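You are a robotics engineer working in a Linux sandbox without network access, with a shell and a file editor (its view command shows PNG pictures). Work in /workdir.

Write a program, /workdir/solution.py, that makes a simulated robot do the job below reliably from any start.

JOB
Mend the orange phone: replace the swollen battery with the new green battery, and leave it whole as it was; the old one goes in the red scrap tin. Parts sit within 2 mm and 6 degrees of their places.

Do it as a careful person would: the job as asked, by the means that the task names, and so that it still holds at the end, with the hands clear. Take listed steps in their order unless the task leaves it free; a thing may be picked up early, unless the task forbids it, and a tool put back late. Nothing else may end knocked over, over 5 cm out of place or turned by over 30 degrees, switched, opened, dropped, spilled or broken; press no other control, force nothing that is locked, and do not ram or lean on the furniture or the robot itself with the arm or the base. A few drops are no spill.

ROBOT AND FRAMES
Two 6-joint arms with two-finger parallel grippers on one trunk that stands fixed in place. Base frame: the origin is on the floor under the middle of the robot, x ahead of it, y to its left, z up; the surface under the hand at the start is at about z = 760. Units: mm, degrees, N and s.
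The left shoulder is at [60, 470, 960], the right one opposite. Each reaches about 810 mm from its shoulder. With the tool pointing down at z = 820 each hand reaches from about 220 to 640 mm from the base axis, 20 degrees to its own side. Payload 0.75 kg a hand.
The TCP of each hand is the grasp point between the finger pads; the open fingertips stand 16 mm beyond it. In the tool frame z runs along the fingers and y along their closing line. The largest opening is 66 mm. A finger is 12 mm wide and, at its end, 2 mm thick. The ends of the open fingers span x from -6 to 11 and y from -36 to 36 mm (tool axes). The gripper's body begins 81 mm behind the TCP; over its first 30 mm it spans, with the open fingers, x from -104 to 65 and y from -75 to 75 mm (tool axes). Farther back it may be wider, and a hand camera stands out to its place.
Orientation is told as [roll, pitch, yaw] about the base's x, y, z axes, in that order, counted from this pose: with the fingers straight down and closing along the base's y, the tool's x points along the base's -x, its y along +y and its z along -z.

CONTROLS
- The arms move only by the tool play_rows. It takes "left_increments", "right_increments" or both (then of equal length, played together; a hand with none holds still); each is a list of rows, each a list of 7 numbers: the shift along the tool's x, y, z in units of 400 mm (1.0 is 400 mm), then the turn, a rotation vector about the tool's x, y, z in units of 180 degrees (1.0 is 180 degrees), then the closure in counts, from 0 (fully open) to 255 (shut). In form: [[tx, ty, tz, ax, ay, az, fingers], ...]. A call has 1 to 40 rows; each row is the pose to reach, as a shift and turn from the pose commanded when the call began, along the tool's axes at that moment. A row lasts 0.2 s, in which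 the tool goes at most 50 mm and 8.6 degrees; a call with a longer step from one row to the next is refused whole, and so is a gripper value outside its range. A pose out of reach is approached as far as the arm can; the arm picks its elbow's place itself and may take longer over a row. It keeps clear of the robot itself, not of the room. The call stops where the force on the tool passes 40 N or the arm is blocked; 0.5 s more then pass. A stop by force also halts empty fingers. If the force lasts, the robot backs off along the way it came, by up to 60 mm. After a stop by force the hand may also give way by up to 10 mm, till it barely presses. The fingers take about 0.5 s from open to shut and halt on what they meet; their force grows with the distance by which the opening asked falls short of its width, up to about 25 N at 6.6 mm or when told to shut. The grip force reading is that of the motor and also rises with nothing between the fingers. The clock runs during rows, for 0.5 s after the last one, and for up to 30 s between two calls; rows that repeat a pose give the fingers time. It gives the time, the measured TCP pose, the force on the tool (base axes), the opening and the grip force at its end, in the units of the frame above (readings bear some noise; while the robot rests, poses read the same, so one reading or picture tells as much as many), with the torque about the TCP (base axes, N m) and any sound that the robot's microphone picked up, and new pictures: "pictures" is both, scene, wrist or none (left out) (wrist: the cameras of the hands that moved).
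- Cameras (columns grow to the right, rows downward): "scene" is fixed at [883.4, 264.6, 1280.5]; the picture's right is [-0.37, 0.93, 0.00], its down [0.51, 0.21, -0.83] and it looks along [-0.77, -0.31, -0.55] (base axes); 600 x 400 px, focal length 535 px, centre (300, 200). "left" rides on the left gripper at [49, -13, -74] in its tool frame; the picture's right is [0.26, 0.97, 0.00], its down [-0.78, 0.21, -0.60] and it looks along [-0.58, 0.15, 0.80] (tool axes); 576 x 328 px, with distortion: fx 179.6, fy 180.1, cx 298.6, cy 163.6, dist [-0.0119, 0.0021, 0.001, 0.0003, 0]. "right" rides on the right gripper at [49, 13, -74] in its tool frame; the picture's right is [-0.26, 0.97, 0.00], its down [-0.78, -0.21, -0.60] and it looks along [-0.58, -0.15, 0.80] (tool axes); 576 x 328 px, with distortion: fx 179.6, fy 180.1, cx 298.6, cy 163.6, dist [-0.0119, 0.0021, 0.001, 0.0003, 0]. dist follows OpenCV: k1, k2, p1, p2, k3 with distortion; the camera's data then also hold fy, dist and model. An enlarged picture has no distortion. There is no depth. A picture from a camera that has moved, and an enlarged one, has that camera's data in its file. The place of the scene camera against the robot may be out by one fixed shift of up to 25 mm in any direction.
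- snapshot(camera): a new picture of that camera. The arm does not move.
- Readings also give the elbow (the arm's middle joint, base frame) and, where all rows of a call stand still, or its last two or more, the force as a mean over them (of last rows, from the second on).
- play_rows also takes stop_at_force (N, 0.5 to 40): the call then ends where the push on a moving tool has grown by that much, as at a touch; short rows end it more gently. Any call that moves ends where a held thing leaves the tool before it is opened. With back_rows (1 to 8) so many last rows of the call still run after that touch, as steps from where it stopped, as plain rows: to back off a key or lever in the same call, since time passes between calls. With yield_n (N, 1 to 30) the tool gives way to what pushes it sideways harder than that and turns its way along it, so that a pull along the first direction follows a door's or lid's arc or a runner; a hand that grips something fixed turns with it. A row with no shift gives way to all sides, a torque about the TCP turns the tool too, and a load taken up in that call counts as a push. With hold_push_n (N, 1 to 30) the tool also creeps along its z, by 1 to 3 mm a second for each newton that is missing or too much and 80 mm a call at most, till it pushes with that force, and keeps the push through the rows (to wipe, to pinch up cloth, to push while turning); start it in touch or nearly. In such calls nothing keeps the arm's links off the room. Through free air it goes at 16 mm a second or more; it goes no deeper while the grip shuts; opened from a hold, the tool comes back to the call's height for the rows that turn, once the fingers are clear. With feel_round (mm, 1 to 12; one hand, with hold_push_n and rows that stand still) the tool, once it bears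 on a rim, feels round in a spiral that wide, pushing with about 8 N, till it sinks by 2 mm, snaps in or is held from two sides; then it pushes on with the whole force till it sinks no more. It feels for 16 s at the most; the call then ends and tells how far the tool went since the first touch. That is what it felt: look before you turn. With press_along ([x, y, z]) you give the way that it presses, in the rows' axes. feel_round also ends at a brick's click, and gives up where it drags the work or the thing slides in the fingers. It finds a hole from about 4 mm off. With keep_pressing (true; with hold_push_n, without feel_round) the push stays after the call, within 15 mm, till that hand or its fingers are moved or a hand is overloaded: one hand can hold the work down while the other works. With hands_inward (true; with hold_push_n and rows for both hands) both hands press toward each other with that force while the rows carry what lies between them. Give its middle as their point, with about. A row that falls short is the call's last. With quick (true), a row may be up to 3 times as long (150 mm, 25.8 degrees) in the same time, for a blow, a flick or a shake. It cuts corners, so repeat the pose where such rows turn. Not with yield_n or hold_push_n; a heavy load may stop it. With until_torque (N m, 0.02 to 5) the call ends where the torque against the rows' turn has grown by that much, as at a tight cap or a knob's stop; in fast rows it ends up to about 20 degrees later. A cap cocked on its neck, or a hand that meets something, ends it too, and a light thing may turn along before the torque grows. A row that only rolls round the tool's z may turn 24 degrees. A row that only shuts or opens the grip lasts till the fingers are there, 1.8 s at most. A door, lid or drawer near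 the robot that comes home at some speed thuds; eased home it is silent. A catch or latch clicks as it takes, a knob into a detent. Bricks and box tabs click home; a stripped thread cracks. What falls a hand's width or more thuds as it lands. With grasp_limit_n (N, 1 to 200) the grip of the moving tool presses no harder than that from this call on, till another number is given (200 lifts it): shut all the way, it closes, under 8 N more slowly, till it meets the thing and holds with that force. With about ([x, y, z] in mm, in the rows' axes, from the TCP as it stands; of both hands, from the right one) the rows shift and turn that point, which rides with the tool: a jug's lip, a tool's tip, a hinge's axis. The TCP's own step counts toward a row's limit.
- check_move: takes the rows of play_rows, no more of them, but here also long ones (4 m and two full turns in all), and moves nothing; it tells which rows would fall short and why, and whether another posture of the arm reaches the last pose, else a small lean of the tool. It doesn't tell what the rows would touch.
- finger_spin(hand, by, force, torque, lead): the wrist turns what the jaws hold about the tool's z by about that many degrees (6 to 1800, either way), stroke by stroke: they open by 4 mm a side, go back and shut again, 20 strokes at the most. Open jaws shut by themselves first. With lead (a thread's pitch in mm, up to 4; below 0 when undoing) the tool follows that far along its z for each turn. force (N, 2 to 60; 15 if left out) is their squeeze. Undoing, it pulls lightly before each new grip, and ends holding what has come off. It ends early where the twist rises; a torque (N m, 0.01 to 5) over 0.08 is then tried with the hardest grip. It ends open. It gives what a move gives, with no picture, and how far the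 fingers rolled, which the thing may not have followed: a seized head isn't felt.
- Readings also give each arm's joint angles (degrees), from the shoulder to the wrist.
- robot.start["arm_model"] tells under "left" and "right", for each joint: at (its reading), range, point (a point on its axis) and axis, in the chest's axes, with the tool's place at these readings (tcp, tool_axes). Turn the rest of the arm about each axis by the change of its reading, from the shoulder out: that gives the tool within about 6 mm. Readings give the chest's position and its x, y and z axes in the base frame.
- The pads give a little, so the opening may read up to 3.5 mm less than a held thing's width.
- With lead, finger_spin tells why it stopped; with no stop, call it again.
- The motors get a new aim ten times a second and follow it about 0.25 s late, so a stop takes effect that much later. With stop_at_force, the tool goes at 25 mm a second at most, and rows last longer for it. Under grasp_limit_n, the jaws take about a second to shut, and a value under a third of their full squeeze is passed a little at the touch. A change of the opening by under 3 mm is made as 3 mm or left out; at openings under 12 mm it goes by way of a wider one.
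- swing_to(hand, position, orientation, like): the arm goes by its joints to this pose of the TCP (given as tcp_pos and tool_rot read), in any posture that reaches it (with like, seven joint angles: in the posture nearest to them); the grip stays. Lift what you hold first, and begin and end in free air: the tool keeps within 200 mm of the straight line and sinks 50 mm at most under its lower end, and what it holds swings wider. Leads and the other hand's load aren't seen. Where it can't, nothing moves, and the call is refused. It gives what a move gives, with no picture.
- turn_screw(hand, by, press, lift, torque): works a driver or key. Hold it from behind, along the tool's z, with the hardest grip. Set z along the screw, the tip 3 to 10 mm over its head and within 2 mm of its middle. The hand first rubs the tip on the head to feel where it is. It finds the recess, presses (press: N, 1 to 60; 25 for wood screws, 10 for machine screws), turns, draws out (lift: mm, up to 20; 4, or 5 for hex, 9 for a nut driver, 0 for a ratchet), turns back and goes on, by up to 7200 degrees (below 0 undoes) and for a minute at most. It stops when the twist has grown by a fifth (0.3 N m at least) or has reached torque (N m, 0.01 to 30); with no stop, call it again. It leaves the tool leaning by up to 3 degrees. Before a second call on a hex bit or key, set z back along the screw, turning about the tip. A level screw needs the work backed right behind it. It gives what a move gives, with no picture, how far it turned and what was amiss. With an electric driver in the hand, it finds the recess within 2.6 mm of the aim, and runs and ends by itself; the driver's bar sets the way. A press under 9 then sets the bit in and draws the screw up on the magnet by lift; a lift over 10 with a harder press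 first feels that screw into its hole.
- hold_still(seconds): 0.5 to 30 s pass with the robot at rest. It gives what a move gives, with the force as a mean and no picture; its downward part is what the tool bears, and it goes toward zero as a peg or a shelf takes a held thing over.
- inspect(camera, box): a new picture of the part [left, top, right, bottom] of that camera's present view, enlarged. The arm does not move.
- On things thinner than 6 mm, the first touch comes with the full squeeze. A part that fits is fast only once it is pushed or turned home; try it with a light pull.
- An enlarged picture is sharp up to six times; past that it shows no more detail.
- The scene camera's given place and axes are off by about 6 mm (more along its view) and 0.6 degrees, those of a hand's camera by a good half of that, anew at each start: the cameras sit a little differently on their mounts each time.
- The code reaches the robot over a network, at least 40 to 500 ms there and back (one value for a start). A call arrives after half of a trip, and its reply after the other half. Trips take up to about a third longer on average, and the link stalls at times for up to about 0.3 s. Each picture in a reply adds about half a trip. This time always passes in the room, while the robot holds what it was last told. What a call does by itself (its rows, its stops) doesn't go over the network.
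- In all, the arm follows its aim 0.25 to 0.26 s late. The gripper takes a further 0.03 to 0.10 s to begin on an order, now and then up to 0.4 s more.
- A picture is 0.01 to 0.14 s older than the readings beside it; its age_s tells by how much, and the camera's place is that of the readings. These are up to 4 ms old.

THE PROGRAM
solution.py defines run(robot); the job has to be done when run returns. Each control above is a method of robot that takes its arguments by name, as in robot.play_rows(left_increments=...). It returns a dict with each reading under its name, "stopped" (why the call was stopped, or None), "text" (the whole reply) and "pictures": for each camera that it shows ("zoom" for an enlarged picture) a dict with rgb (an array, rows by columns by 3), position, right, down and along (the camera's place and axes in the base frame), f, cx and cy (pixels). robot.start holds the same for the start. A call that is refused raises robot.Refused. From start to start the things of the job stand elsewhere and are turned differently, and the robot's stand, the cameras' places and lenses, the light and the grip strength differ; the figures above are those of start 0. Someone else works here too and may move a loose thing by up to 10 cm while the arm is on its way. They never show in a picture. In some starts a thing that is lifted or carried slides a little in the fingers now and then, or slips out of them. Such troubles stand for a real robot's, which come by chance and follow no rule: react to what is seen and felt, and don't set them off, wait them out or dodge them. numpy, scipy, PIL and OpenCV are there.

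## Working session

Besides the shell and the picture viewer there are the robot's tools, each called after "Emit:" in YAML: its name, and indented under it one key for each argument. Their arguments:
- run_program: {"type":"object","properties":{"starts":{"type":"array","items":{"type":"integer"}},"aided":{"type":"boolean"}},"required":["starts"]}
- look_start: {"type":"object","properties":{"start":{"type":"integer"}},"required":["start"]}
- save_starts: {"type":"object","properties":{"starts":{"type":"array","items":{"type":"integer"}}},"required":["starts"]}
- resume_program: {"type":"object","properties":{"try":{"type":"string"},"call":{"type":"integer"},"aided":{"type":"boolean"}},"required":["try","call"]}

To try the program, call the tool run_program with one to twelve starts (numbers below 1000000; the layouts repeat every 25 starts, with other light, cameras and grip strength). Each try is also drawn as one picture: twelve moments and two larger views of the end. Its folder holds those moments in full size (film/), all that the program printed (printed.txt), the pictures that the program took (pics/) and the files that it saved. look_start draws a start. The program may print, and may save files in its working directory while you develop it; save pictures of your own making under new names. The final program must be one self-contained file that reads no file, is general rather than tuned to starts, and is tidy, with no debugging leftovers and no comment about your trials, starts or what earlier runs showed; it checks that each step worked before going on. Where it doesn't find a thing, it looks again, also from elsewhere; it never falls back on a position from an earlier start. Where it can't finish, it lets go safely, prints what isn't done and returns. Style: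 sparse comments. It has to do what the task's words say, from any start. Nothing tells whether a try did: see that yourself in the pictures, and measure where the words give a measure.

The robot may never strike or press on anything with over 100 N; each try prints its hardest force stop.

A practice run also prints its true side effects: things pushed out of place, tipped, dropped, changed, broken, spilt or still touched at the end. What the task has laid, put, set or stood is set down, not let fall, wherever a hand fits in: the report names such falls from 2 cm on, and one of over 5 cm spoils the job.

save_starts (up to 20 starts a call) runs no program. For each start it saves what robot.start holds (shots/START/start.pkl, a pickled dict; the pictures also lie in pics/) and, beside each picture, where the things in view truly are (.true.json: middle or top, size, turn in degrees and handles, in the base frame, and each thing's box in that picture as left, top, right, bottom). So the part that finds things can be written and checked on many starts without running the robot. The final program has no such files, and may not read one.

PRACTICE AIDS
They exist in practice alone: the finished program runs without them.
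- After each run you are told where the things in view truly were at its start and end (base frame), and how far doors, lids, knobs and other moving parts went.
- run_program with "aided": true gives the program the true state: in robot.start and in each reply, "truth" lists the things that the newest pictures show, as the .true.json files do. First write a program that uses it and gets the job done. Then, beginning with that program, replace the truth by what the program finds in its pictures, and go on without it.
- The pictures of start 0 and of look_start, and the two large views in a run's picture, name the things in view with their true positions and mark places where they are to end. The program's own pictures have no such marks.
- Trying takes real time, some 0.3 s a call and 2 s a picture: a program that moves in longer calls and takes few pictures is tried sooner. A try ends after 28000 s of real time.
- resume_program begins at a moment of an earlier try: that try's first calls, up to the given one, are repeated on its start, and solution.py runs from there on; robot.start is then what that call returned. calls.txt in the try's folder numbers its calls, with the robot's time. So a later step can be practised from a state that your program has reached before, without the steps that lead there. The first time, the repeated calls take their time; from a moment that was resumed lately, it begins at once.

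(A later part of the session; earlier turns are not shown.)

View /workdir/pics/m.png

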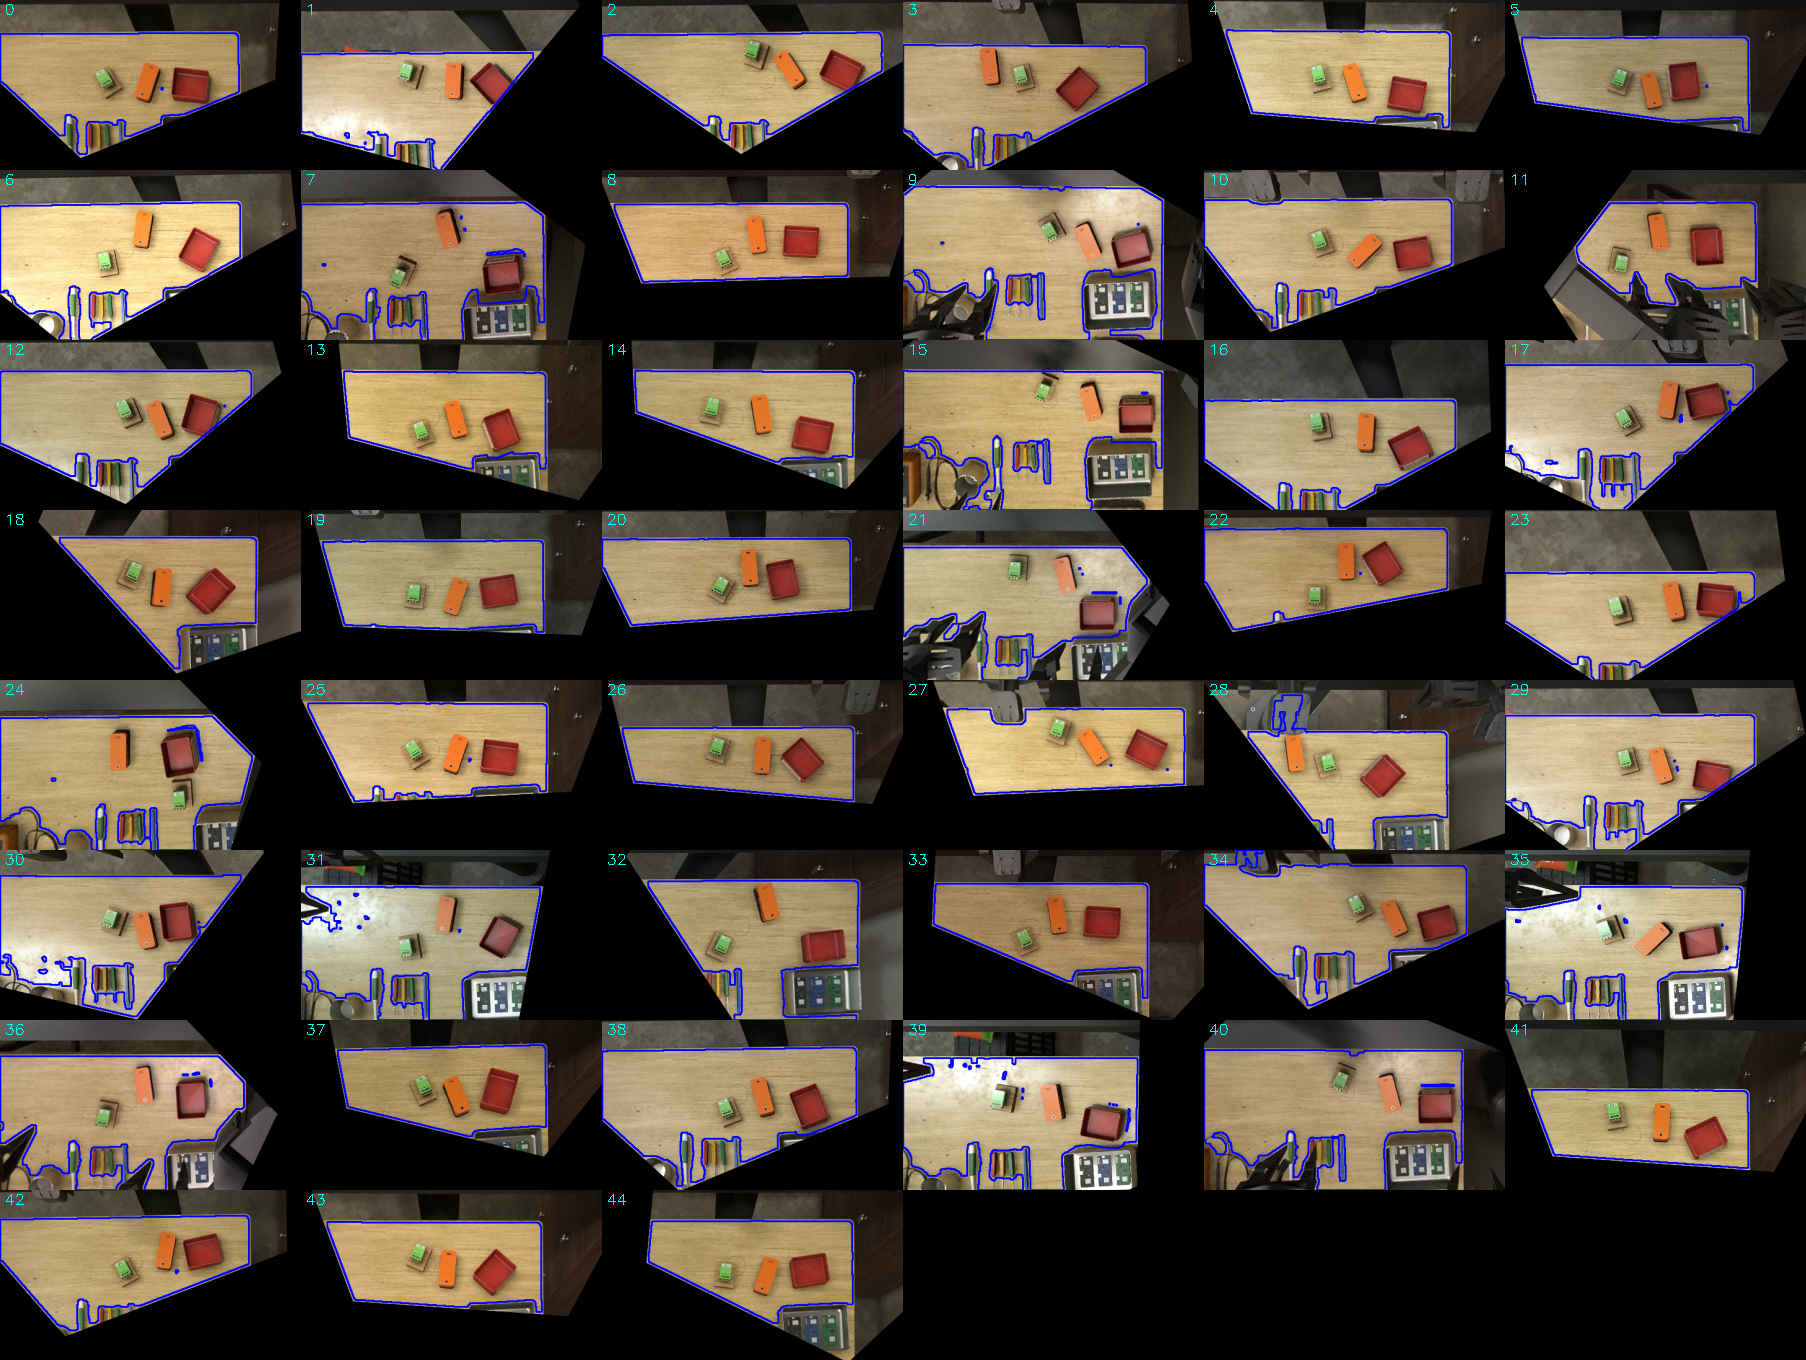

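```bash
cd /workdir && ls && cat mk.sh && wc -l src/*.py && cat src/geo.py src/see.py
```

```text
__pycache__
dev
mk.sh
pics
runs
shots
solution.py
src
start0
cat src/geo.py src/see.py src/arm.py src/dev.py $(for a in "$@"; do echo src/$a.py; done) > solution.py
python3 -m py_compile solution.py
  247 src/arm.py
   48 src/bench.py
   83 src/dev.py
   81 src/geo.py
  263 src/see.py
   66 src/x1.py
   32 src/x2.py
   44 src/x3.py
   33 src/x4.py
   29 src/x5.py
   45 src/xh.py
  971 total
"""Replaces the swollen battery of the orange phone.

Lengths are in mm and angles in degrees. A thing's frame lies at the middle of its underside,
x toward the lens or the contacts; the door's frame is the phone's, raised to the deck.
"""
import math

import cv2
import numpy as np
from scipy.spatial.transform import Rotation


class Trouble(Exception):
    pass


def frame(R=np.eye(3), p=(0, 0, 0)):
    T = np.eye(4)
    T[:3, :3], T[:3, 3] = R, p
    return T


def pose(x=0, y=0, z=0, roll=0, pitch=0, yaw=0):
    return frame(Rotation.from_euler('xyz', (roll, pitch, yaw), degrees=True).as_matrix(), (x, y, z))


def inv(T):
    return frame(T[:3, :3].T, -T[:3, :3].T @ T[:3, 3])


def apply(T, P):
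    return np.asarray(P, float) @ T[:3, :3].T + T[:3, 3]


def delta(x):
    return frame(Rotation.from_rotvec(x[3:], degrees=True).as_matrix(), x[:3])


def undelta(T):
    return np.r_[T[:3, 3], Rotation.from_matrix(T[:3, :3]).as_rotvec(degrees=True)]


def error(A, B):
    """Shift and turn from B to A, in the axes that both are given in."""
    return np.r_[A[:3, 3] - B[:3, 3], Rotation.from_matrix(A[:3, :3] @ B[:3, :3].T).as_rotvec(degrees=True)]


def upright(axes):
    U, _, V = np.linalg.svd(np.array(axes, float).T)
    return U @ V


def heading(T):
    return np.degrees(np.arctan2(T[1, 0], T[0, 0]))


def lean_of(T):
    return np.degrees(np.arccos(np.clip(T[2, 2], -1, 1)))


def level(T):
    return pose(*T[:3, 3], yaw=heading(T))


def raised(T, dz):
    return frame(p=(0, 0, dz)) @ T


def lattice(*axes):
    return np.stack(np.meshgrid(*axes, indexing='ij'), -1).reshape(-1, len(axes)).astype(float)


BENCH = 760
DOWN = frame(np.diag([-1.0, 1.0, -1.0]))
TIP = frame(p=(4.5, 0, 16))


def tips(x=0, y=0, z=0, pitch=0, yaw=0):
    """A pose of the fingertips; a positive pitch leans the hand away from its camera."""
    return pose(x, y, z, 0, pitch, yaw) @ DOWN


ORANGE, RED, GREEN, GREY, DARK = range(5)
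CELL = 2.0


def rise(x, low, high):
    return np.clip((x - low) / (high - low), 0, 1)


def sample(image, uv, outside=None):
    flat = uv.reshape(len(uv), -1, 2).astype(np.float32)
    border = dict(borderMode=cv2.BORDER_REPLICATE) if outside is None else dict(borderValue=outside)
    return cv2.remap(image, flat, None, cv2.INTER_LINEAR, **border).reshape(uv.shape[:-1] + image.shape[2:])


class Picture:
    """For each colour, a picture holds how likely a pixel has it and a shade that falls at its edges."""

    def __init__(s, data, place=None):
        s.data = data
        s.rgb = data['rgb'].astype(np.float32)
        s.place = frame(upright([data['right'], data['down'], data['along']]), data['position']) if place is None else place
        s.hidden = np.zeros(s.rgb.shape[:2], np.float32)
        r, g, b = cv2.split(cv2.GaussianBlur(s.rgb, (0, 0), 0.8))
        total = r + g + b + 30
        redness, yellowness = (r - g) / total, (g - b) / total
        warm = rise(redness - 0.45 * yellowness, 0.055, 0.085)
        hue = rise(yellowness / np.maximum(redness, 0.01), 0.2, 0.35)
        light = total / np.percentile(total, 80)
        lit, bright = rise(light, 0.25, 0.4), rise(light, 0.3, 0.5)
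        s.likely = [warm * hue * lit, warm * (1 - hue), rise(-redness, 0.01, 0.04) * lit,
                    bright * rise(np.abs(redness) + yellowness, 0.11, 0.07), 1 - bright]
        around = cv2.GaussianBlur(total, (0, 0), 4) + 30
        shade = 6 * (r - g) / around
        s.shades = [shade, shade, -shade, 10 * (b - 0.55 * r) / around, -np.sqrt(total / 100)]

    def pixels(s, P):
        d = s.data
        C = apply(inv(s.place), P)
        x, y = (C[..., i] / np.maximum(C[..., 2], 1) for i in (0, 1))
        if 'dist' in d:
            k1, k2, p1, p2, k3 = d['dist']
            r = np.minimum(x * x + y * y, 5)
            x, y = x * k + 2 * p1 * x * y + p2 * (r + 2 * x * x), y * k + p1 * (r + 2 * y * y) + 2 * p2 * x * y
        return np.stack([d['cx'] - 0.5 + d['f'] * x, d['cy'] - 0.5 + d.get('fy', d['f']) * y], -1)

    def hide(s, P):
        """Marks what lies behind the convex body with these corners."""
        hull = cv2.convexHull(np.clip(s.pixels(P), -5000, 5000).astype(np.int32))
        cv2.fillConvexPoly(s.hidden, hull, 1)

    def shows(s, uv):
        return sample(s.hidden, uv, outside=1) < 0.01


def outline(u0, u1, half, r0=0.0, r1=0.0, step=1.5):
    """Points and outward normals round a rectangle with corner radii r0 at u0 and r1 at u1."""
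    out = []
    for u, r, s in ((u0, r0, -1), (u1, r1, 1)):
        out += [(u, v, s, 0) for v in np.arange(-half + r + step / 2, half - r, step)]
        for t in (-1, 1):
            for a in np.arange(step / 2, r * np.pi / 2, step) / max(r, 1e-6):
                nu, nv = s * np.cos(a), t * np.sin(a)
                out.append((u - s * r + r * nu, t * (half - r) + r * nv, nu, nv))
    for t in (-1, 1):
        out += [(u, t * half, 0, t) for u in np.arange(u0 + r0 + step / 2, u1 - r1, step)]
    return np.array(out, float)


def walls(points, low, high, colour):
    """Edges of an upright wall: its foot where it faces the camera, its top where it doesn't."""
    u = points[:, 0]
    return np.c_[points, low + 0 * u, high + 0 * u, colour + 0 * u]


def prism(*parts):
    E = np.vstack(parts)

    def edges(eye):
        near = ((eye[:2] - E[:, :2]) * E[:, 2:4]).sum(1) > 0
        N = np.c_[E[:, 2:4], np.zeros(len(E))]
        return np.c_[E[:, :2], np.where(near, E[:, 4], E[:, 5])], N, np.cross(N, (0, 0, 1.0)), E[:, 6].astype(int)
    return edges


def finger_edges(opening):
    P, N, D = [], [], []
    for s in (-1, 1):
        y = s * opening / 2
        for start, along, normal in (((5, y, 0), (-10, 0, 0), (0, 0, 1)),
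                                     ((-5, y, 0), (-3.7, s * 0.95, -12), (-1, 0, 0.3)),
                                     ((5, y + s * 1.7, 0), (2.44, s * 5.2, -12), (0, s, 0.65))):
            P.append(start + np.linspace(0.12, 0.88, 16)[:, None] * along)
            N.append(np.tile(normal, (16, 1)))
            D.append(np.tile(along, (16, 1)) / 12)
    return lambda eye: (np.vstack(P), np.vstack(N).astype(float), np.vstack(D), np.full(96, DARK))


def finger_corners(opening, side, depths=(0, 75)):
    return np.array([(x, side * (opening / 2 + y), 0.5 - d) for d in depths
                     for x in (-5.5 - 0.31 * d, 5.5 + 0.2 * d) for y in (0.08 * d - 0.5, 2.2 + 0.43 * d)])


def area(u0, u1, half, weight):
    P = lattice(np.arange(u0 + 0.5, u1), np.arange(0.5 - half, half))
    return np.c_[P, np.full(len(P), weight / len(P))]


def ring(u0, u1, half, weight):
    P = np.vstack([outline(u0 - d, u1 + d, half + d, step=1)[:, :2] for d in range(3, 10)])
    return np.c_[P, np.full(len(P), -weight / len(P))]


def patch(u0, u1, half, weight=1.0):
    """Weighted points that favour a colour inside a rectangle and its absence round it."""
    return np.vstack([area(u0, u1, half, weight), ring(u0, u1, half, weight)])


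def between(u, low, high):
    return (u > low) & (u < high)


class Kind:
    """A thing's box, its patches of colour, its edges, and the spot of other colour that tells its ends apart."""

    def __init__(s, u0, u1, half, top, patches=None, edges=None, spot=None, face=None):
        s.low, s.high = np.array([u0, -half, 0.0]), np.array([u1, half, top])
        s.top, s.width = top, 2 * half
        s.corners = lattice(*zip(s.low - 0.7, s.high + 0.7))
        s.sole = lattice(np.linspace(u0, u1, 9), np.linspace(-half, half, 5), (0,))
        s.patches, s.edges, s.spot, s.face = patches, edges, spot, face or top


def kinds():
    whole = outline(-56, 56, 24, 9, 9)
    cap, door = outline(26.3, 56, 24, 0, 9), outline(-56, 25.8, 24, 9, 0)
    lens = walls(outline(39.4, 48.6, 4.6, 4.6, 4.6) * (1, 1, -1, -1), 14.1, 14.1, ORANGE)
    body = whole[whole[:, 0] < 24]
    label = outline(-26.5, 22.4, 17)

    def skirt(points, top):
        return np.where(between(points[:, 0], -42, -18), top, top - 5)

    def battery(colour):
        edges = prism(walls(label, np.where(label[:, 2] > 0, 5.2, 0), 5.2, colour))
        return Kind(-26.5, 26.5, 17, 5.2, {colour: patch(-26.5, 22.4, 17, 1.25)}, edges, (-2, -19, 3, 9))

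    return (
        Kind(-56, 56, 24, 14, {ORANGE: patch(-56, 56, 24)},
             prism(walls(whole, np.where(whole[:, 0] > 26, 6.5, skirt(whole, 14)), 14, ORANGE), lens), (0, 44, 3, 3)),
        Kind(-56, 56, 24, 14, {ORANGE: patch(26, 56, 24, 0.6), DARK: np.vstack([area(-54, -38, 22, 0.4), ring(-56, 56, 24, 0.4)])},
             prism(walls(cap, np.where(cap[:, 2] < 0, 14, 6.5), 14, ORANGE), lens,
                   walls(body, 0, np.where(between(body[:, 0], -27, 7), 6.5, 9), DARK)), face=12),
        Kind(-56, 25.8, 24, 5, {ORANGE: patch(-56, 25.8, 24)}, prism(walls(door, skirt(door, 5), 5, ORANGE)), (-15, -45, 3, 6)),
        battery(GREEN), battery(GREY),
        Kind(-55, 55, 45, 22, {RED: patch(-57, 57, 47)}, face=11),
        Kind(-40, 40, 30, 16))


SHUT, OPEN, DOOR, NEW, OLD, TIN, REST = kinds()


def search(pic, kind, near, reach):
    """The level pose within reach of a place whose patches suit the picture best, and its score."""
    span = np.arange(-reach - 80, reach + 80.1, CELL)
    P = near + lattice(span, span, (kind.face,)).reshape(len(span), -1, 3)
    uv = pic.pixels(P)
    shown = pic.shows(uv)
    maps = {c: np.where(shown, sample(pic.likely[c], uv), 0.3).astype(np.float32) for c in kind.patches}
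    away = np.hypot(*np.meshgrid(span, span))
    best = -1, None
    for yaw in range(0, 180 if kind.spot or kind is TIN else 360, 5):
        score = np.where(away > reach, -9, -away / 4000)
        for colour, points in kind.patches.items():
            kernel = np.zeros((91, 91), np.float32)
            cells = np.round(points[:, :2] @ pose(yaw=yaw)[:2, :2].T / CELL + 45).astype(int)
            np.add.at(kernel, tuple(cells.T), points[:, 2])
            score += cv2.filter2D(maps[colour], -1, kernel)
        if score.max() > best[0]:
            best = score.max(), pose(*P.reshape(-1, 3)[score.argmax(), :2], near[2], yaw=yaw)
    return best


def facing(pic, T, kind):
    """The pose or the same turned end for end, whichever has the spot in its place."""
    if kind.spot is None:
        return T
    middle, u, du, dv = kind.spot
    spot = lattice(np.linspace(u - du, u + du, 9), np.linspace(-dv, dv, 9), (kind.top,))
    shade = pic.shades[next(iter(kind.patches))]
    return min(T, T @ pose(2 * middle, yaw=180), key=lambda A: sample(shade, pic.pixels(apply(A, spot))).mean())


def normals(pic, T, P, N, D):
    uv = pic.pixels(apply(T, P))
    t = pic.pixels(apply(T, P + 0.05 * D)) - uv
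    n = np.c_[t[:, 1], -t[:, 0]] / (np.linalg.norm(t, axis=1)[:, None] + 1e-9)
    return uv, n * np.sign(((pic.pixels(apply(T, P + 0.05 * N)) - uv) * n).sum(1))[:, None]


def best_shift(pic, T, edges, shifts, gap):
    """The shift that puts the strongest steps of darkness on these edges."""
    P, N, D, _ = edges(None)
    n = normals(pic, T, P, N, D)[1][:, None]
    uv = pic.pixels(apply(T, P[:, None] + shifts))
    soft = cv2.GaussianBlur(pic.shades[DARK], (0, 0), gap / 2)
    step = sample(soft, uv - gap * n) - sample(soft, uv + gap * n)
    return T @ frame(p=shifts[(np.clip(step, -1, 1) * pic.shows(uv)).sum(0).argmax()])


def halfway(pic, uv, n):
    """How far along n the colour is half way from one side's to the other's."""
    offset = np.zeros(len(uv))
    for _ in range(2):
        c = sample(pic.rgb, uv[:, None] + (offset[:, None] + np.arange(-3, 3.1, 0.5))[..., None] * n[:, None])
        inner, outer = c[:, :2].mean(1), c[:, -2:].mean(1)
        share = np.einsum('ijk,ik->ij', c[:, 2:-2] - outer[:, None], inner - outer) / (((inner - outer) ** 2).sum(1)[:, None] + 1)
        offset = np.clip(offset + (np.clip(share, -0.2, 1.2).mean(1) - 0.5) * 4.5, -2, 2)
    return offset


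def fit(pic, T, edges, radii, sigma):
    """Draws a thing's edges onto those of the picture. Gives the pose and the share of edges found."""
    prior = T
    for radius in radii:
        P, N, D, colour = edges(apply(inv(T), pic.place[:3, 3]))
        uv, n = normals(pic, T, P, N, D)
        shown = pic.shows(uv + 2 * n) & pic.shows(uv - 2 * n)
        if shown.sum() < 30:
            return T, 0.0
        s = np.arange(-radius - 1, radius + 1.01, 0.5)
        line = uv[:, None] + s[None, :, None] * n[:, None]
        profile, clear = np.zeros(line.shape[:2]), pic.shows(line)
        for c in np.unique(colour):
            profile[colour == c] = sample(pic.shades[c], line[colour == c])
        step = (profile[:, :-4] - profile[:, 4:]) * clear[:, :-4] * clear[:, 4:]
        k = np.clip(step.argmax(1), 1, step.shape[1] - 2)
        a, b, c = (step[np.arange(len(k)), k + j] for j in (-1, 0, 1))
        ok = shown & (b >= a) & (b >= c) & (b > 0.07)
        target = (uv * n).sum(1) + s[k + 2] + halfway(pic, uv + s[k + 2, None] * n, n)
        for turn in range(5):
            at = (pic.pixels(apply(T, P)) * n).sum(1)
            J = np.stack([(pic.pixels(apply(T @ delta(e * 0.01), P)) * n).sum(1) - at for e in np.eye(6)], 1) / 0.01
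            scale = max(0.5, radius / (2 + 2 * turn))
            w = ok * np.clip(b / 0.25, 0, 1) / (1 + ((target - at) / scale) ** 2) ** 2
            hold = np.diag((4 * scale / np.asarray(sigma, float)) ** 2)
            T = T @ delta(np.linalg.solve(J.T @ (J * w[:, None]) + hold, J.T @ (w * (target - at)) + hold @ undelta(inv(T) @ prior)))
    pic.last = dict(uv=uv, ok=ok, shown=shown, res=target - at, P=P, b=b)  #DEV
    return T, (ok & (np.abs(target - at) < 1.5)).sum() / shown.sum()


def find(pic, kind, near, reach, least=0.4):
    """The pose of a thing that lies within reach of a place, or None."""
    score, T = search(pic, kind, near, reach)
    pic.found = score, 0  #DEV
    if score < least or kind.edges is None:
        return T if score >= least else None
    sigma = (20, 20, 10, 3, 3, 10)
    (T, share), (across, rival) = (fit(pic, T @ pose(yaw=yaw), kind.edges, (6, 4, 3), sigma) for yaw in (0, 90))
    T, share = fit(pic, facing(pic, across if rival > share + 0.15 else T, kind), kind.edges, (4, 3), sigma)
    pic.found = score, share  #DEV
    return T if share > 0.4 else None
```

```bash
cd /workdir && cat src/arm.py src/bench.py src/dev.py
```

```text
SAG = np.array([0, 0.5, 0.1, 0, 0, 0])
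BAND = np.array([0.15, 1.0, 0.4, 0.15, 0.15, 0.12])
NEGLIGIBLE = np.array([0.04, 0.04, 0.08, 0.15, 0.12, 0.25])
STIFFNESS = np.array([1.3, 4.5, 3.7, 0.9, 2.6, 0.15])
SPARE = np.array([10, 4, 5, 10, 5, 12])
WIDE = 66
TOUCH = 4.5


class Chain:
    """Kinematics of one arm's six joints, out to the fingertips."""

    def __init__(s, start, side):
        m = start['arm_model'][side]
        s.used = use = np.linalg.norm(m['axis'], axis=1) > 0.5
        s.at, s.range = np.array(m['at'])[use], np.array(m['range'])[use]
        s.point = np.array(m['point'])[use] + start['chest position']
        s.axis = np.array(m['axis'])[use]
        s.axis /= np.linalg.norm(s.axis, axis=1)[:, None]
        s.tip = frame(upright(m['tool_axes']), np.add(m['tcp'], start['chest position'])) @ TIP
        middle = s.point[4] + s.axis[4] * ((s.point[5] - s.point[4]) @ s.axis[4])
        s.wrist = apply(inv(s.tip), middle)
        s.links = np.linalg.norm([s.point[2] - s.point[1], middle - s.point[2]], axis=1)
        s.zeros = s.posture(s.tip)
        s.signs = np.sign((s.posture(s.fk(s.at + 2)) - s.zeros + 180) % 360 - 180)

    def forward(s, q):
        T, axes, points = np.eye(4), [], []
        turns = Rotation.from_rotvec(s.axis * (q - s.at)[:, None], degrees=True).as_matrix()
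        for a, p, R in zip(s.axis, s.point, turns):
            axes.append(T[:3, :3] @ a)
            points.append(apply(T, p))
            T = T @ frame(R, p - R @ p)
        T, axes = T @ s.tip, np.array(axes)
        return T, np.vstack([np.cross(axes, T[:3, 3] - points).T * np.pi / 180, axes.T])

    def fk(s, q):
        return s.forward(q)[0]

    def posture(s, T):
        """The joint angles in closed form, but for their zeros and signs; None out of reach."""
        x, y, h = T[:3, :3] @ s.wrist + T[:3, 3] - s.point[1]
        upper, fore = s.links
        chord = math.hypot(x, y, h)
        if not 150 < chord < upper + fore - 1:
            return None
        azimuth, slope = math.atan2(y, x), math.acos(h / chord)
        shoulder = slope - math.acos((upper ** 2 + chord ** 2 - fore ** 2) / (2 * upper * chord))
        elbow = slope + math.acos((fore ** 2 + chord ** 2 - upper ** 2) / (2 * fore * chord))
        c, n, C, N = math.cos(azimuth), math.sin(azimuth), math.cos(elbow), math.sin(elbow)
        R = np.array([[c * C, n * C, -N], [-n, c, 0], [c * N, n * N, C]]) @ T[:3, :3]
        return np.degrees([azimuth, shoulder, elbow - shoulder, math.atan2(R[1, 2], R[0, 2]),
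                           math.acos(min(R[2, 2], 1)), math.atan2(R[2, 1], -R[2, 0])])

    def guess(s, T):
        angles = s.posture(T)
        return None if angles is None else (s.at + s.signs * (angles - s.zeros) + 180) % 360 - 180

    def strain(s, T):
        """Near zero for an easy pose, above one near a limit of the arm, infinite at it."""
        q = s.guess(T)
        if not s.within(q, SPARE) or abs(q[3]) > 85 or q[4] < 14:
            return np.inf
        return max(1 - (s.range[1, 1] - q[1] - SPARE[1]) / 18, 0) ** 2 + (q[5] / 150) ** 6 + (q[3] / 70) ** 4

    def ik(s, T, q=None):
        q = s.guess(T) if q is None else q
        if q is None:
            return None
        for _ in range(40):
            A, J = s.forward(q)
            e = error(T, A)
            if np.abs(e).max() < 0.003:
                return q
            step = np.linalg.solve(J.T @ J + 1e-4 * np.eye(6), J.T @ e)
            q = q + step * min(1, 20 / np.abs(step).max())
        return None

    def within(s, q, margin):
        return q is not None and np.all((q > s.range[:, 0] + margin) & (q < s.range[:, 1] - margin))


class Rig:
    def __init__(s, robot):
        s.robot = robot
        s.hands = [Hand(s, side) for side in ('left', 'right')]
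        s.heard = ''

    def play(s, paths, hold=0, **options):
        """Plays a list of commanded poses for each hand given."""
        count = max(map(len, paths.values())) + hold
        for first in range(0, count, 40):
            part = {h: (p + p[-1:] * count)[first:min(first + 40, count)] for h, p in paths.items()}
            reply = s.robot.play_rows(**{h.side + '_increments': h.rows(p) for h, p in part.items()}, **options)
            s.heard += ' '.join(line for line in reply['text'].split('\n') if line.startswith('heard'))
            lost = bool(reply['stopped']) or 'out of reach' in reply['text']
            for h in s.hands:
                reset = bool(reply['stopped']) or (lost and h in part)
                h.update(reply, None if reset else part[h][-1] if h in part else h.command)
            log(s, part, reply)  #DEV
            if lost:
                raise Trouble(reply['stopped'] or 'a pose was out of reach')


class Hand:
    def __init__(s, rig, side):
        s.rig, s.side = rig, side
        start = rig.robot.start
        s.chain = Chain(start, side)
        s.asked, s.held, s.grasp = WIDE, None, None
        s.update(start, None)
        s.view = Picture(start['pictures'][side])
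        s.mount = inv(s.T) @ s.view.place

    def update(s, reply, command):
        def read(name):
            return reply[f'{s.side}_{name}']
        s.T = pose(*read('tcp_pos'), *read('tool_rot')) @ DOWN @ TIP
        s.force = np.array(reply.get(s.side + '_mean force', read('ft_force')), float)
        s.opening = read('opening')
        angles = np.array(read('joint angles'))[s.chain.used]
        q = s.chain.ik(s.T, angles)
        q = angles if q is None else q
        aim = None if command is None else s.chain.ik(command, q)
        if aim is None:
            aim, s.slack = q, np.clip(SAG, -BAND, BAND)
        else:
            s.slack = np.clip(s.slack + aim - s.aim - (q - s.q), -BAND, BAND)
        s.q, s.aim, s.command = q, aim, s.T if command is None else command

    def rows(s, path):
        start = TIP @ inv(s.command)
        fingers = int(round(255 * (1 - s.asked / WIDE)))
        steps = [undelta(start @ T @ inv(TIP)) for T in path]
        return [[*map(float, x[:3] / 400), *map(float, x[3:] / 180), fingers] for x in steps]

    def ramp(s, aim, speed=8):
        """Commands that lead gently from the present joint aims to these."""
        x = undelta(inv(s.command) @ s.chain.fk(aim))
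        n = int(max(np.linalg.norm(x[:3]) / speed, np.linalg.norm(x[3:]) / 4)) + 1
        return [s.chain.fk(s.aim + (aim - s.aim) * k / n) for k in range(1, n + 1)]

    def travel(s, *goals, speed=25):
        """Goes along straight lines, leading each joint by the lag that its friction causes."""
        q, T, slack, path = s.q, s.T, s.slack, []
        surplus = s.aim - (q + slack - SAG)
        for goal in goals:
            end = s.chain.ik(goal)
            if not s.chain.within(end, 1.5):
                raise Trouble(f'the {s.side} hand cannot reach there')
            n = int(max(np.linalg.norm(goal[:3, 3] - T[:3, 3]) / speed, np.abs(end - q).max() / 5, 2)) + 1
            last = q
            for t in np.arange(1, n + 1) / n:
                guess = q + (end - q) * t
                here = s.chain.ik(frame(s.chain.fk(guess)[:3, :3], T[:3, 3] + (goal - T)[:3, 3] * t), guess)
                here = here if s.chain.within(here, 1.5) else guess
                slack = np.clip(slack + 3 * (here - last), -BAND, BAND)
                surplus, last = surplus * 0.5, here
                path.append(s.chain.fk(here + slack - SAG + surplus))
            q, T = end, goal
        s.rig.play({s: smoothed(s.command, path)}, hold=1)

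    def nudge(s, goal, gain=0.75):
        end = s.chain.ik(goal, s.q)
        if not s.chain.within(end, 1):
            raise Trouble(f'the {s.side} hand cannot reach there')
        e = end - s.q
        step = np.where(np.abs(e) > NEGLIGIBLE, e * gain + (np.sign(e) * BAND - s.slack) * 0.7, 0)
        s.rig.play({s: s.ramp(s.aim + step, 15)})

    def settle(s, goal, tolerance, tries=14):
        """Corrects until the tips are within these bounds along, across and above the goal."""
        level = pose(yaw=heading(goal @ DOWN))[:3, :3]
        for k in range(tries + 1):
            e = error(s.T, goal)
            if np.all(np.abs(e[:3] @ level) < tolerance) and np.abs(e[3:]).max() < 1.2:
                note(s.side, 'settled', k, e[:3] @ level, e[3:], 'F', s.force)  #DEV
                return True
            if k == tries or (s.force[2] > TOUCH + 2 and e[2] > 0):
                break
            s.nudge(goal)
        note(s.side, 'NOT settled', e[:3] @ level, e[3:], 'F', s.force)  #DEV
        return False

    def lower(s, goal, step=1.5):
        """Sinks toward the goal in short steps until it bears on something."""
        for _ in range(30):
            above = s.T[2, 3] - goal[2, 3]
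            if s.force[2] > TOUCH or above < 0.3:
                break
            s.nudge(raised(goal, max(above - step / 0.75, 0)))
        note(s.side, 'lowered', _, error(s.T, goal), 'F', s.force)  #DEV
        return s.force[2] > TOUCH

    def load(s, force):
        """Adds this force to what the tips exert, by bending the joints' aims."""
        s.rig.play({s: s.ramp(s.aim + s.chain.forward(s.q)[1][:3].T @ force * 0.18 / np.pi / STIFFNESS, 4)}, hold=3)

    def relax(s):
        s.rig.play({s: s.ramp(s.q - SAG, 6)}, hold=1)

    def jaws(s, opening, force=200):
        s.asked = opening
        s.rig.play({s: [s.command]}, hold=5 if opening == 0 else 3, grasp_limit_n=force)

    def picture(s, around=None, margin=10):
        """The camera's whole view, or the part round these points enlarged."""
        s.view.place = s.T @ s.mount
        if around is None:
            data = s.rig.robot.snapshot(camera=s.side)['pictures'][s.side]
        else:
            full = np.array(s.view.rgb.shape[1::-1])
            uv = np.clip(s.view.pixels(around), 0, full)
            lo, hi = uv.min(0) - margin, uv.max(0) + margin
            size = full * np.clip(((hi - lo) / full).max(), 1 / 6, 1)
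            lo = np.clip((lo + hi - size) / 2, 0, full - size)
            data = s.rig.robot.inspect(camera=s.side, box=[int(x) for x in (*lo, *(lo + size))])['pictures']['zoom']
        pic = Picture(data, s.view.place)
        for side in (-1, 1):
            pic.hide(apply(s.T, finger_corners(s.opening, side)))
        return pic

    def calibrate(s):
        """Finds where the camera really sits from its view of the open fingers."""
        shape = finger_edges(s.opening)
        pic = s.picture(apply(s.T, shape(None)[0]), 22)
        pic.hidden[:] = 0
        span = np.arange(-12, 12.1, 1.5)
        T = best_shift(pic, s.T, shape, lattice(span, span, span), 5)
        T, share = fit(pic, T, shape, (8, 4, 3, 2), (50, 50, 50, 2, 2, 2))
        note(s.side, 'calibration', undelta(inv(s.T) @ T), share)  #DEV
        if share > 0.7:
            s.mount = inv(T) @ pic.place
        return share > 0.7


def smoothed(start, path):
    """The path with poses put in where a step would be too long for one row."""
    out = []
    for T in path:
        x = undelta(inv(start) @ T)
        n = int(max(np.linalg.norm(x[:3]) / 40, np.linalg.norm(x[3:]) / 8)) + 1
        out += [start @ delta(x * k / n) for k in range(1, n + 1)]
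        start = T
    return out


class Thing:
    """Where a thing was last seen; `within` is the hand or the thing that has it."""

    def __init__(s, name, kind, T=None, within=None):
        s.name, s.kind, s.T, s.within = name, kind, T, within

    def gap(s, P):
        """The distance of points from the thing's box, below zero inside it."""
        local = apply(inv(level(s.T)), P)
        out = np.maximum(s.kind.low - local, local - s.kind.high)
        out[..., 2] = local[..., 2] - s.kind.top
        return np.linalg.norm(np.maximum(out, 0), axis=-1) + np.minimum(out.max(-1), 0)


class Bench:
    """A map of how far each place on the bench is from its edge and from clutter."""
    XS, YS = np.arange(150, 700, CELL), np.arange(-450, 520, CELL)

    def __init__(s, pic, things):
        P = lattice(s.XS, s.YS, (BENCH,)).reshape(len(s.XS), -1, 3)
        uv = pic.pixels(P)
        rgb = cv2.medianBlur(sample(pic.rgb, uv, outside=0), 5)
        total = rgb.sum(-1) + 30
        covered = np.zeros(total.shape, np.uint8)
        for thing in things:
            box = np.vstack([apply(thing.T, thing.kind.corners), apply(thing.T, thing.kind.corners * (1, 1, 0))])
            eye = pic.place[:3, 3]
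            shade = eye + (box - eye) * ((BENCH - eye[2]) / (box[:, 2:] - eye[2]))
            cells = (shade[:, 1::-1] - (s.YS[0], s.XS[0])) / CELL
            cv2.fillConvexPoly(covered, cv2.convexHull(cells.astype(np.int32)), 1)
        covered = cv2.dilate(covered, np.ones((17, 17), np.uint8)) > 0
        beside = (cv2.dilate(covered.astype(np.uint8), np.ones((15, 15), np.uint8)) > 0) & ~covered & (total > 60)
        hue = (rgb[..., 0] - rgb[..., 1]) / total
        light = total / np.median(total[beside])
        even = cv2.morphologyEx(light, cv2.MORPH_GRADIENT, np.ones((5, 5), np.uint8)) < 0.2
        bare = even & (light > 0.68) & (np.abs(hue - np.median(hue[beside])) < 0.05)
        bare = cv2.morphologyEx((bare | covered).astype(np.uint8), cv2.MORPH_OPEN, np.ones((9, 9), np.uint8))
        labels = cv2.connectedComponents(bare)[1]
        bare = labels == np.bincount(labels[covered]).argmax()
        hull = np.zeros(total.shape, np.uint8)
        cv2.fillConvexPoly(hull, cv2.convexHull(np.argwhere(bare & ~covered)[:, ::-1].astype(np.int32)), 1)
        s.room = cv2.distanceTransform(np.pad(hull * bare, 1), cv2.DIST_L2, 5)[1:-1, 1:-1] * CELL
        s.shift = np.zeros(3)
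        s.ends = s.YS[np.flatnonzero(hull.any(0))[[0, -1]]]

    def margin(s, P):
        return sample(s.room, ((P - s.shift)[..., 1::-1] - (s.YS[0], s.XS[0])) / CELL, outside=0)

import pickle, glob, os
np.set_printoptions(suppress=True, precision=1, linewidth=200)
MOVES = []
VERBOSE = [False]

def note(*a):
    print('  ', *[round(x, 2) if isinstance(x, float) else x for x in a])

def rel(T):
    return np.r_[T[:3, 3], Rotation.from_matrix(T[:3, :3]).as_euler('xyz', degrees=True)]

def reltip(T):
    return rel(T @ DOWN)

def log(rig, part, reply):
    extra = [l for l in reply['text'].split('\n') if not l.startswith(('left', 'right', 'time_s', 'chest', 'stops so'))]
    for h in part:
        MOVES.append((h.side, h.q.copy(), h.aim.copy(), h.force.copy(), len(part[h])))
        if VERBOSE[0] or extra:
            print(f"#{rig.robot.n} t{reply['time_s']} {h.side} at", h.T[:3, 3], 'lag', error(h.T, h.command)[:3], 'F', h.force, 'open', h.opening, extra or '')

SHORT = {'orange phone': 'phone', 'orange battery door': 'door', 'swollen battery': 'old', 'new green battery': 'new', 'red scrap tin': 'tin', 'battery rest': 'rest'}

class Counted:
    def __init__(s, robot, n=0):
        s._r, s.n, s.start, s.Refused = robot, n, robot.start, robot.Refused
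        s.truth = {}
        s.keep(robot.start)
    def keep(s, r):
        for t in r.get('truth', []):
            if t['name'] in SHORT and 'centre' in t:
                s.truth[SHORT[t['name']]] = t
        s.seen = [SHORT[t['name']] for t in r.get('truth', []) if t['name'] in SHORT and 'centre' in t]
    def __getattr__(s, k):
        f = getattr(s._r, k)
        def g(*a, **kw):
            s.n += 1
            r = f(*a, **kw)
            s.keep(r)
            return r
        return g
    def show(s, *names):
        print('   truth:', ' | '.join(f"{n} {[int(x) for x in t['centre']]} y{t['yaw'] + 90:.0f} t{t['tilt']}" for n, t in s.truth.items() if n in (names or ('phone', 'door', 'old', 'new'))))
    def true(s, name):
        t = s.truth[name]
        T = pose(*t['centre'][:2], t['foot_top_z'][0], yaw=t['yaw'] + 90)
        return T @ pose(15) if name == 'door' else T

class Saver(pickle.Pickler):
    def persistent_id(s, o):
        return 'robot' if isinstance(o, Counted) else None
    def reducer_override(s, o):
        if isinstance(o, type) and o.__name__ in globals() and globals()[o.__name__] is o and o.__module__ == Rig.__module__:
            return eval, (f'__import__("builtins").SOL["{o.__name__}"]',)
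        return NotImplemented

def save(name, robot, state):
    with open(name + '.pkl', 'wb') as f:
        pickle.dump((robot.n, robot.truth), f)
        Saver(f).dump(state)
    print('CHECKPOINT', name, robot.n)

def load(robot, run, name):
    import builtins
    builtins.SOL = globals()
    with open(sorted(glob.glob(f'/workdir/runs/{run}*'))[-1] + f'/{name}.pkl', 'rb') as f:
        n, truth = pickle.load(f)
        robot = Counted(robot, n)
        robot.truth = {**truth, **robot.truth}
        u = pickle.Unpickler(f)
        u.persistent_load = lambda k: robot
        return robot, u.load()

def draw(pic, name, z=1.5):
    im = cv2.resize(pic.rgb[..., ::-1].astype(np.uint8), None, fx=z, fy=z, interpolation=cv2.INTER_CUBIC)
    L = getattr(pic, 'last', None)
    if L:
        for p, o, sh, r in zip(L['uv'], L['ok'], L['shown'], L['res']):
            c = (255, 0, 0) if not sh else (0, 255, 0) if o and abs(r) < 0.6 else (0, 255, 255) if o and abs(r) < 1.2 else (0, 0, 255)
            cv2.circle(im, tuple(int(x) for x in np.clip((p + 0.5) * z, -9999, 9999)), 1, c, -1)
    cv2.imwrite(name + '.jpg', im)
```

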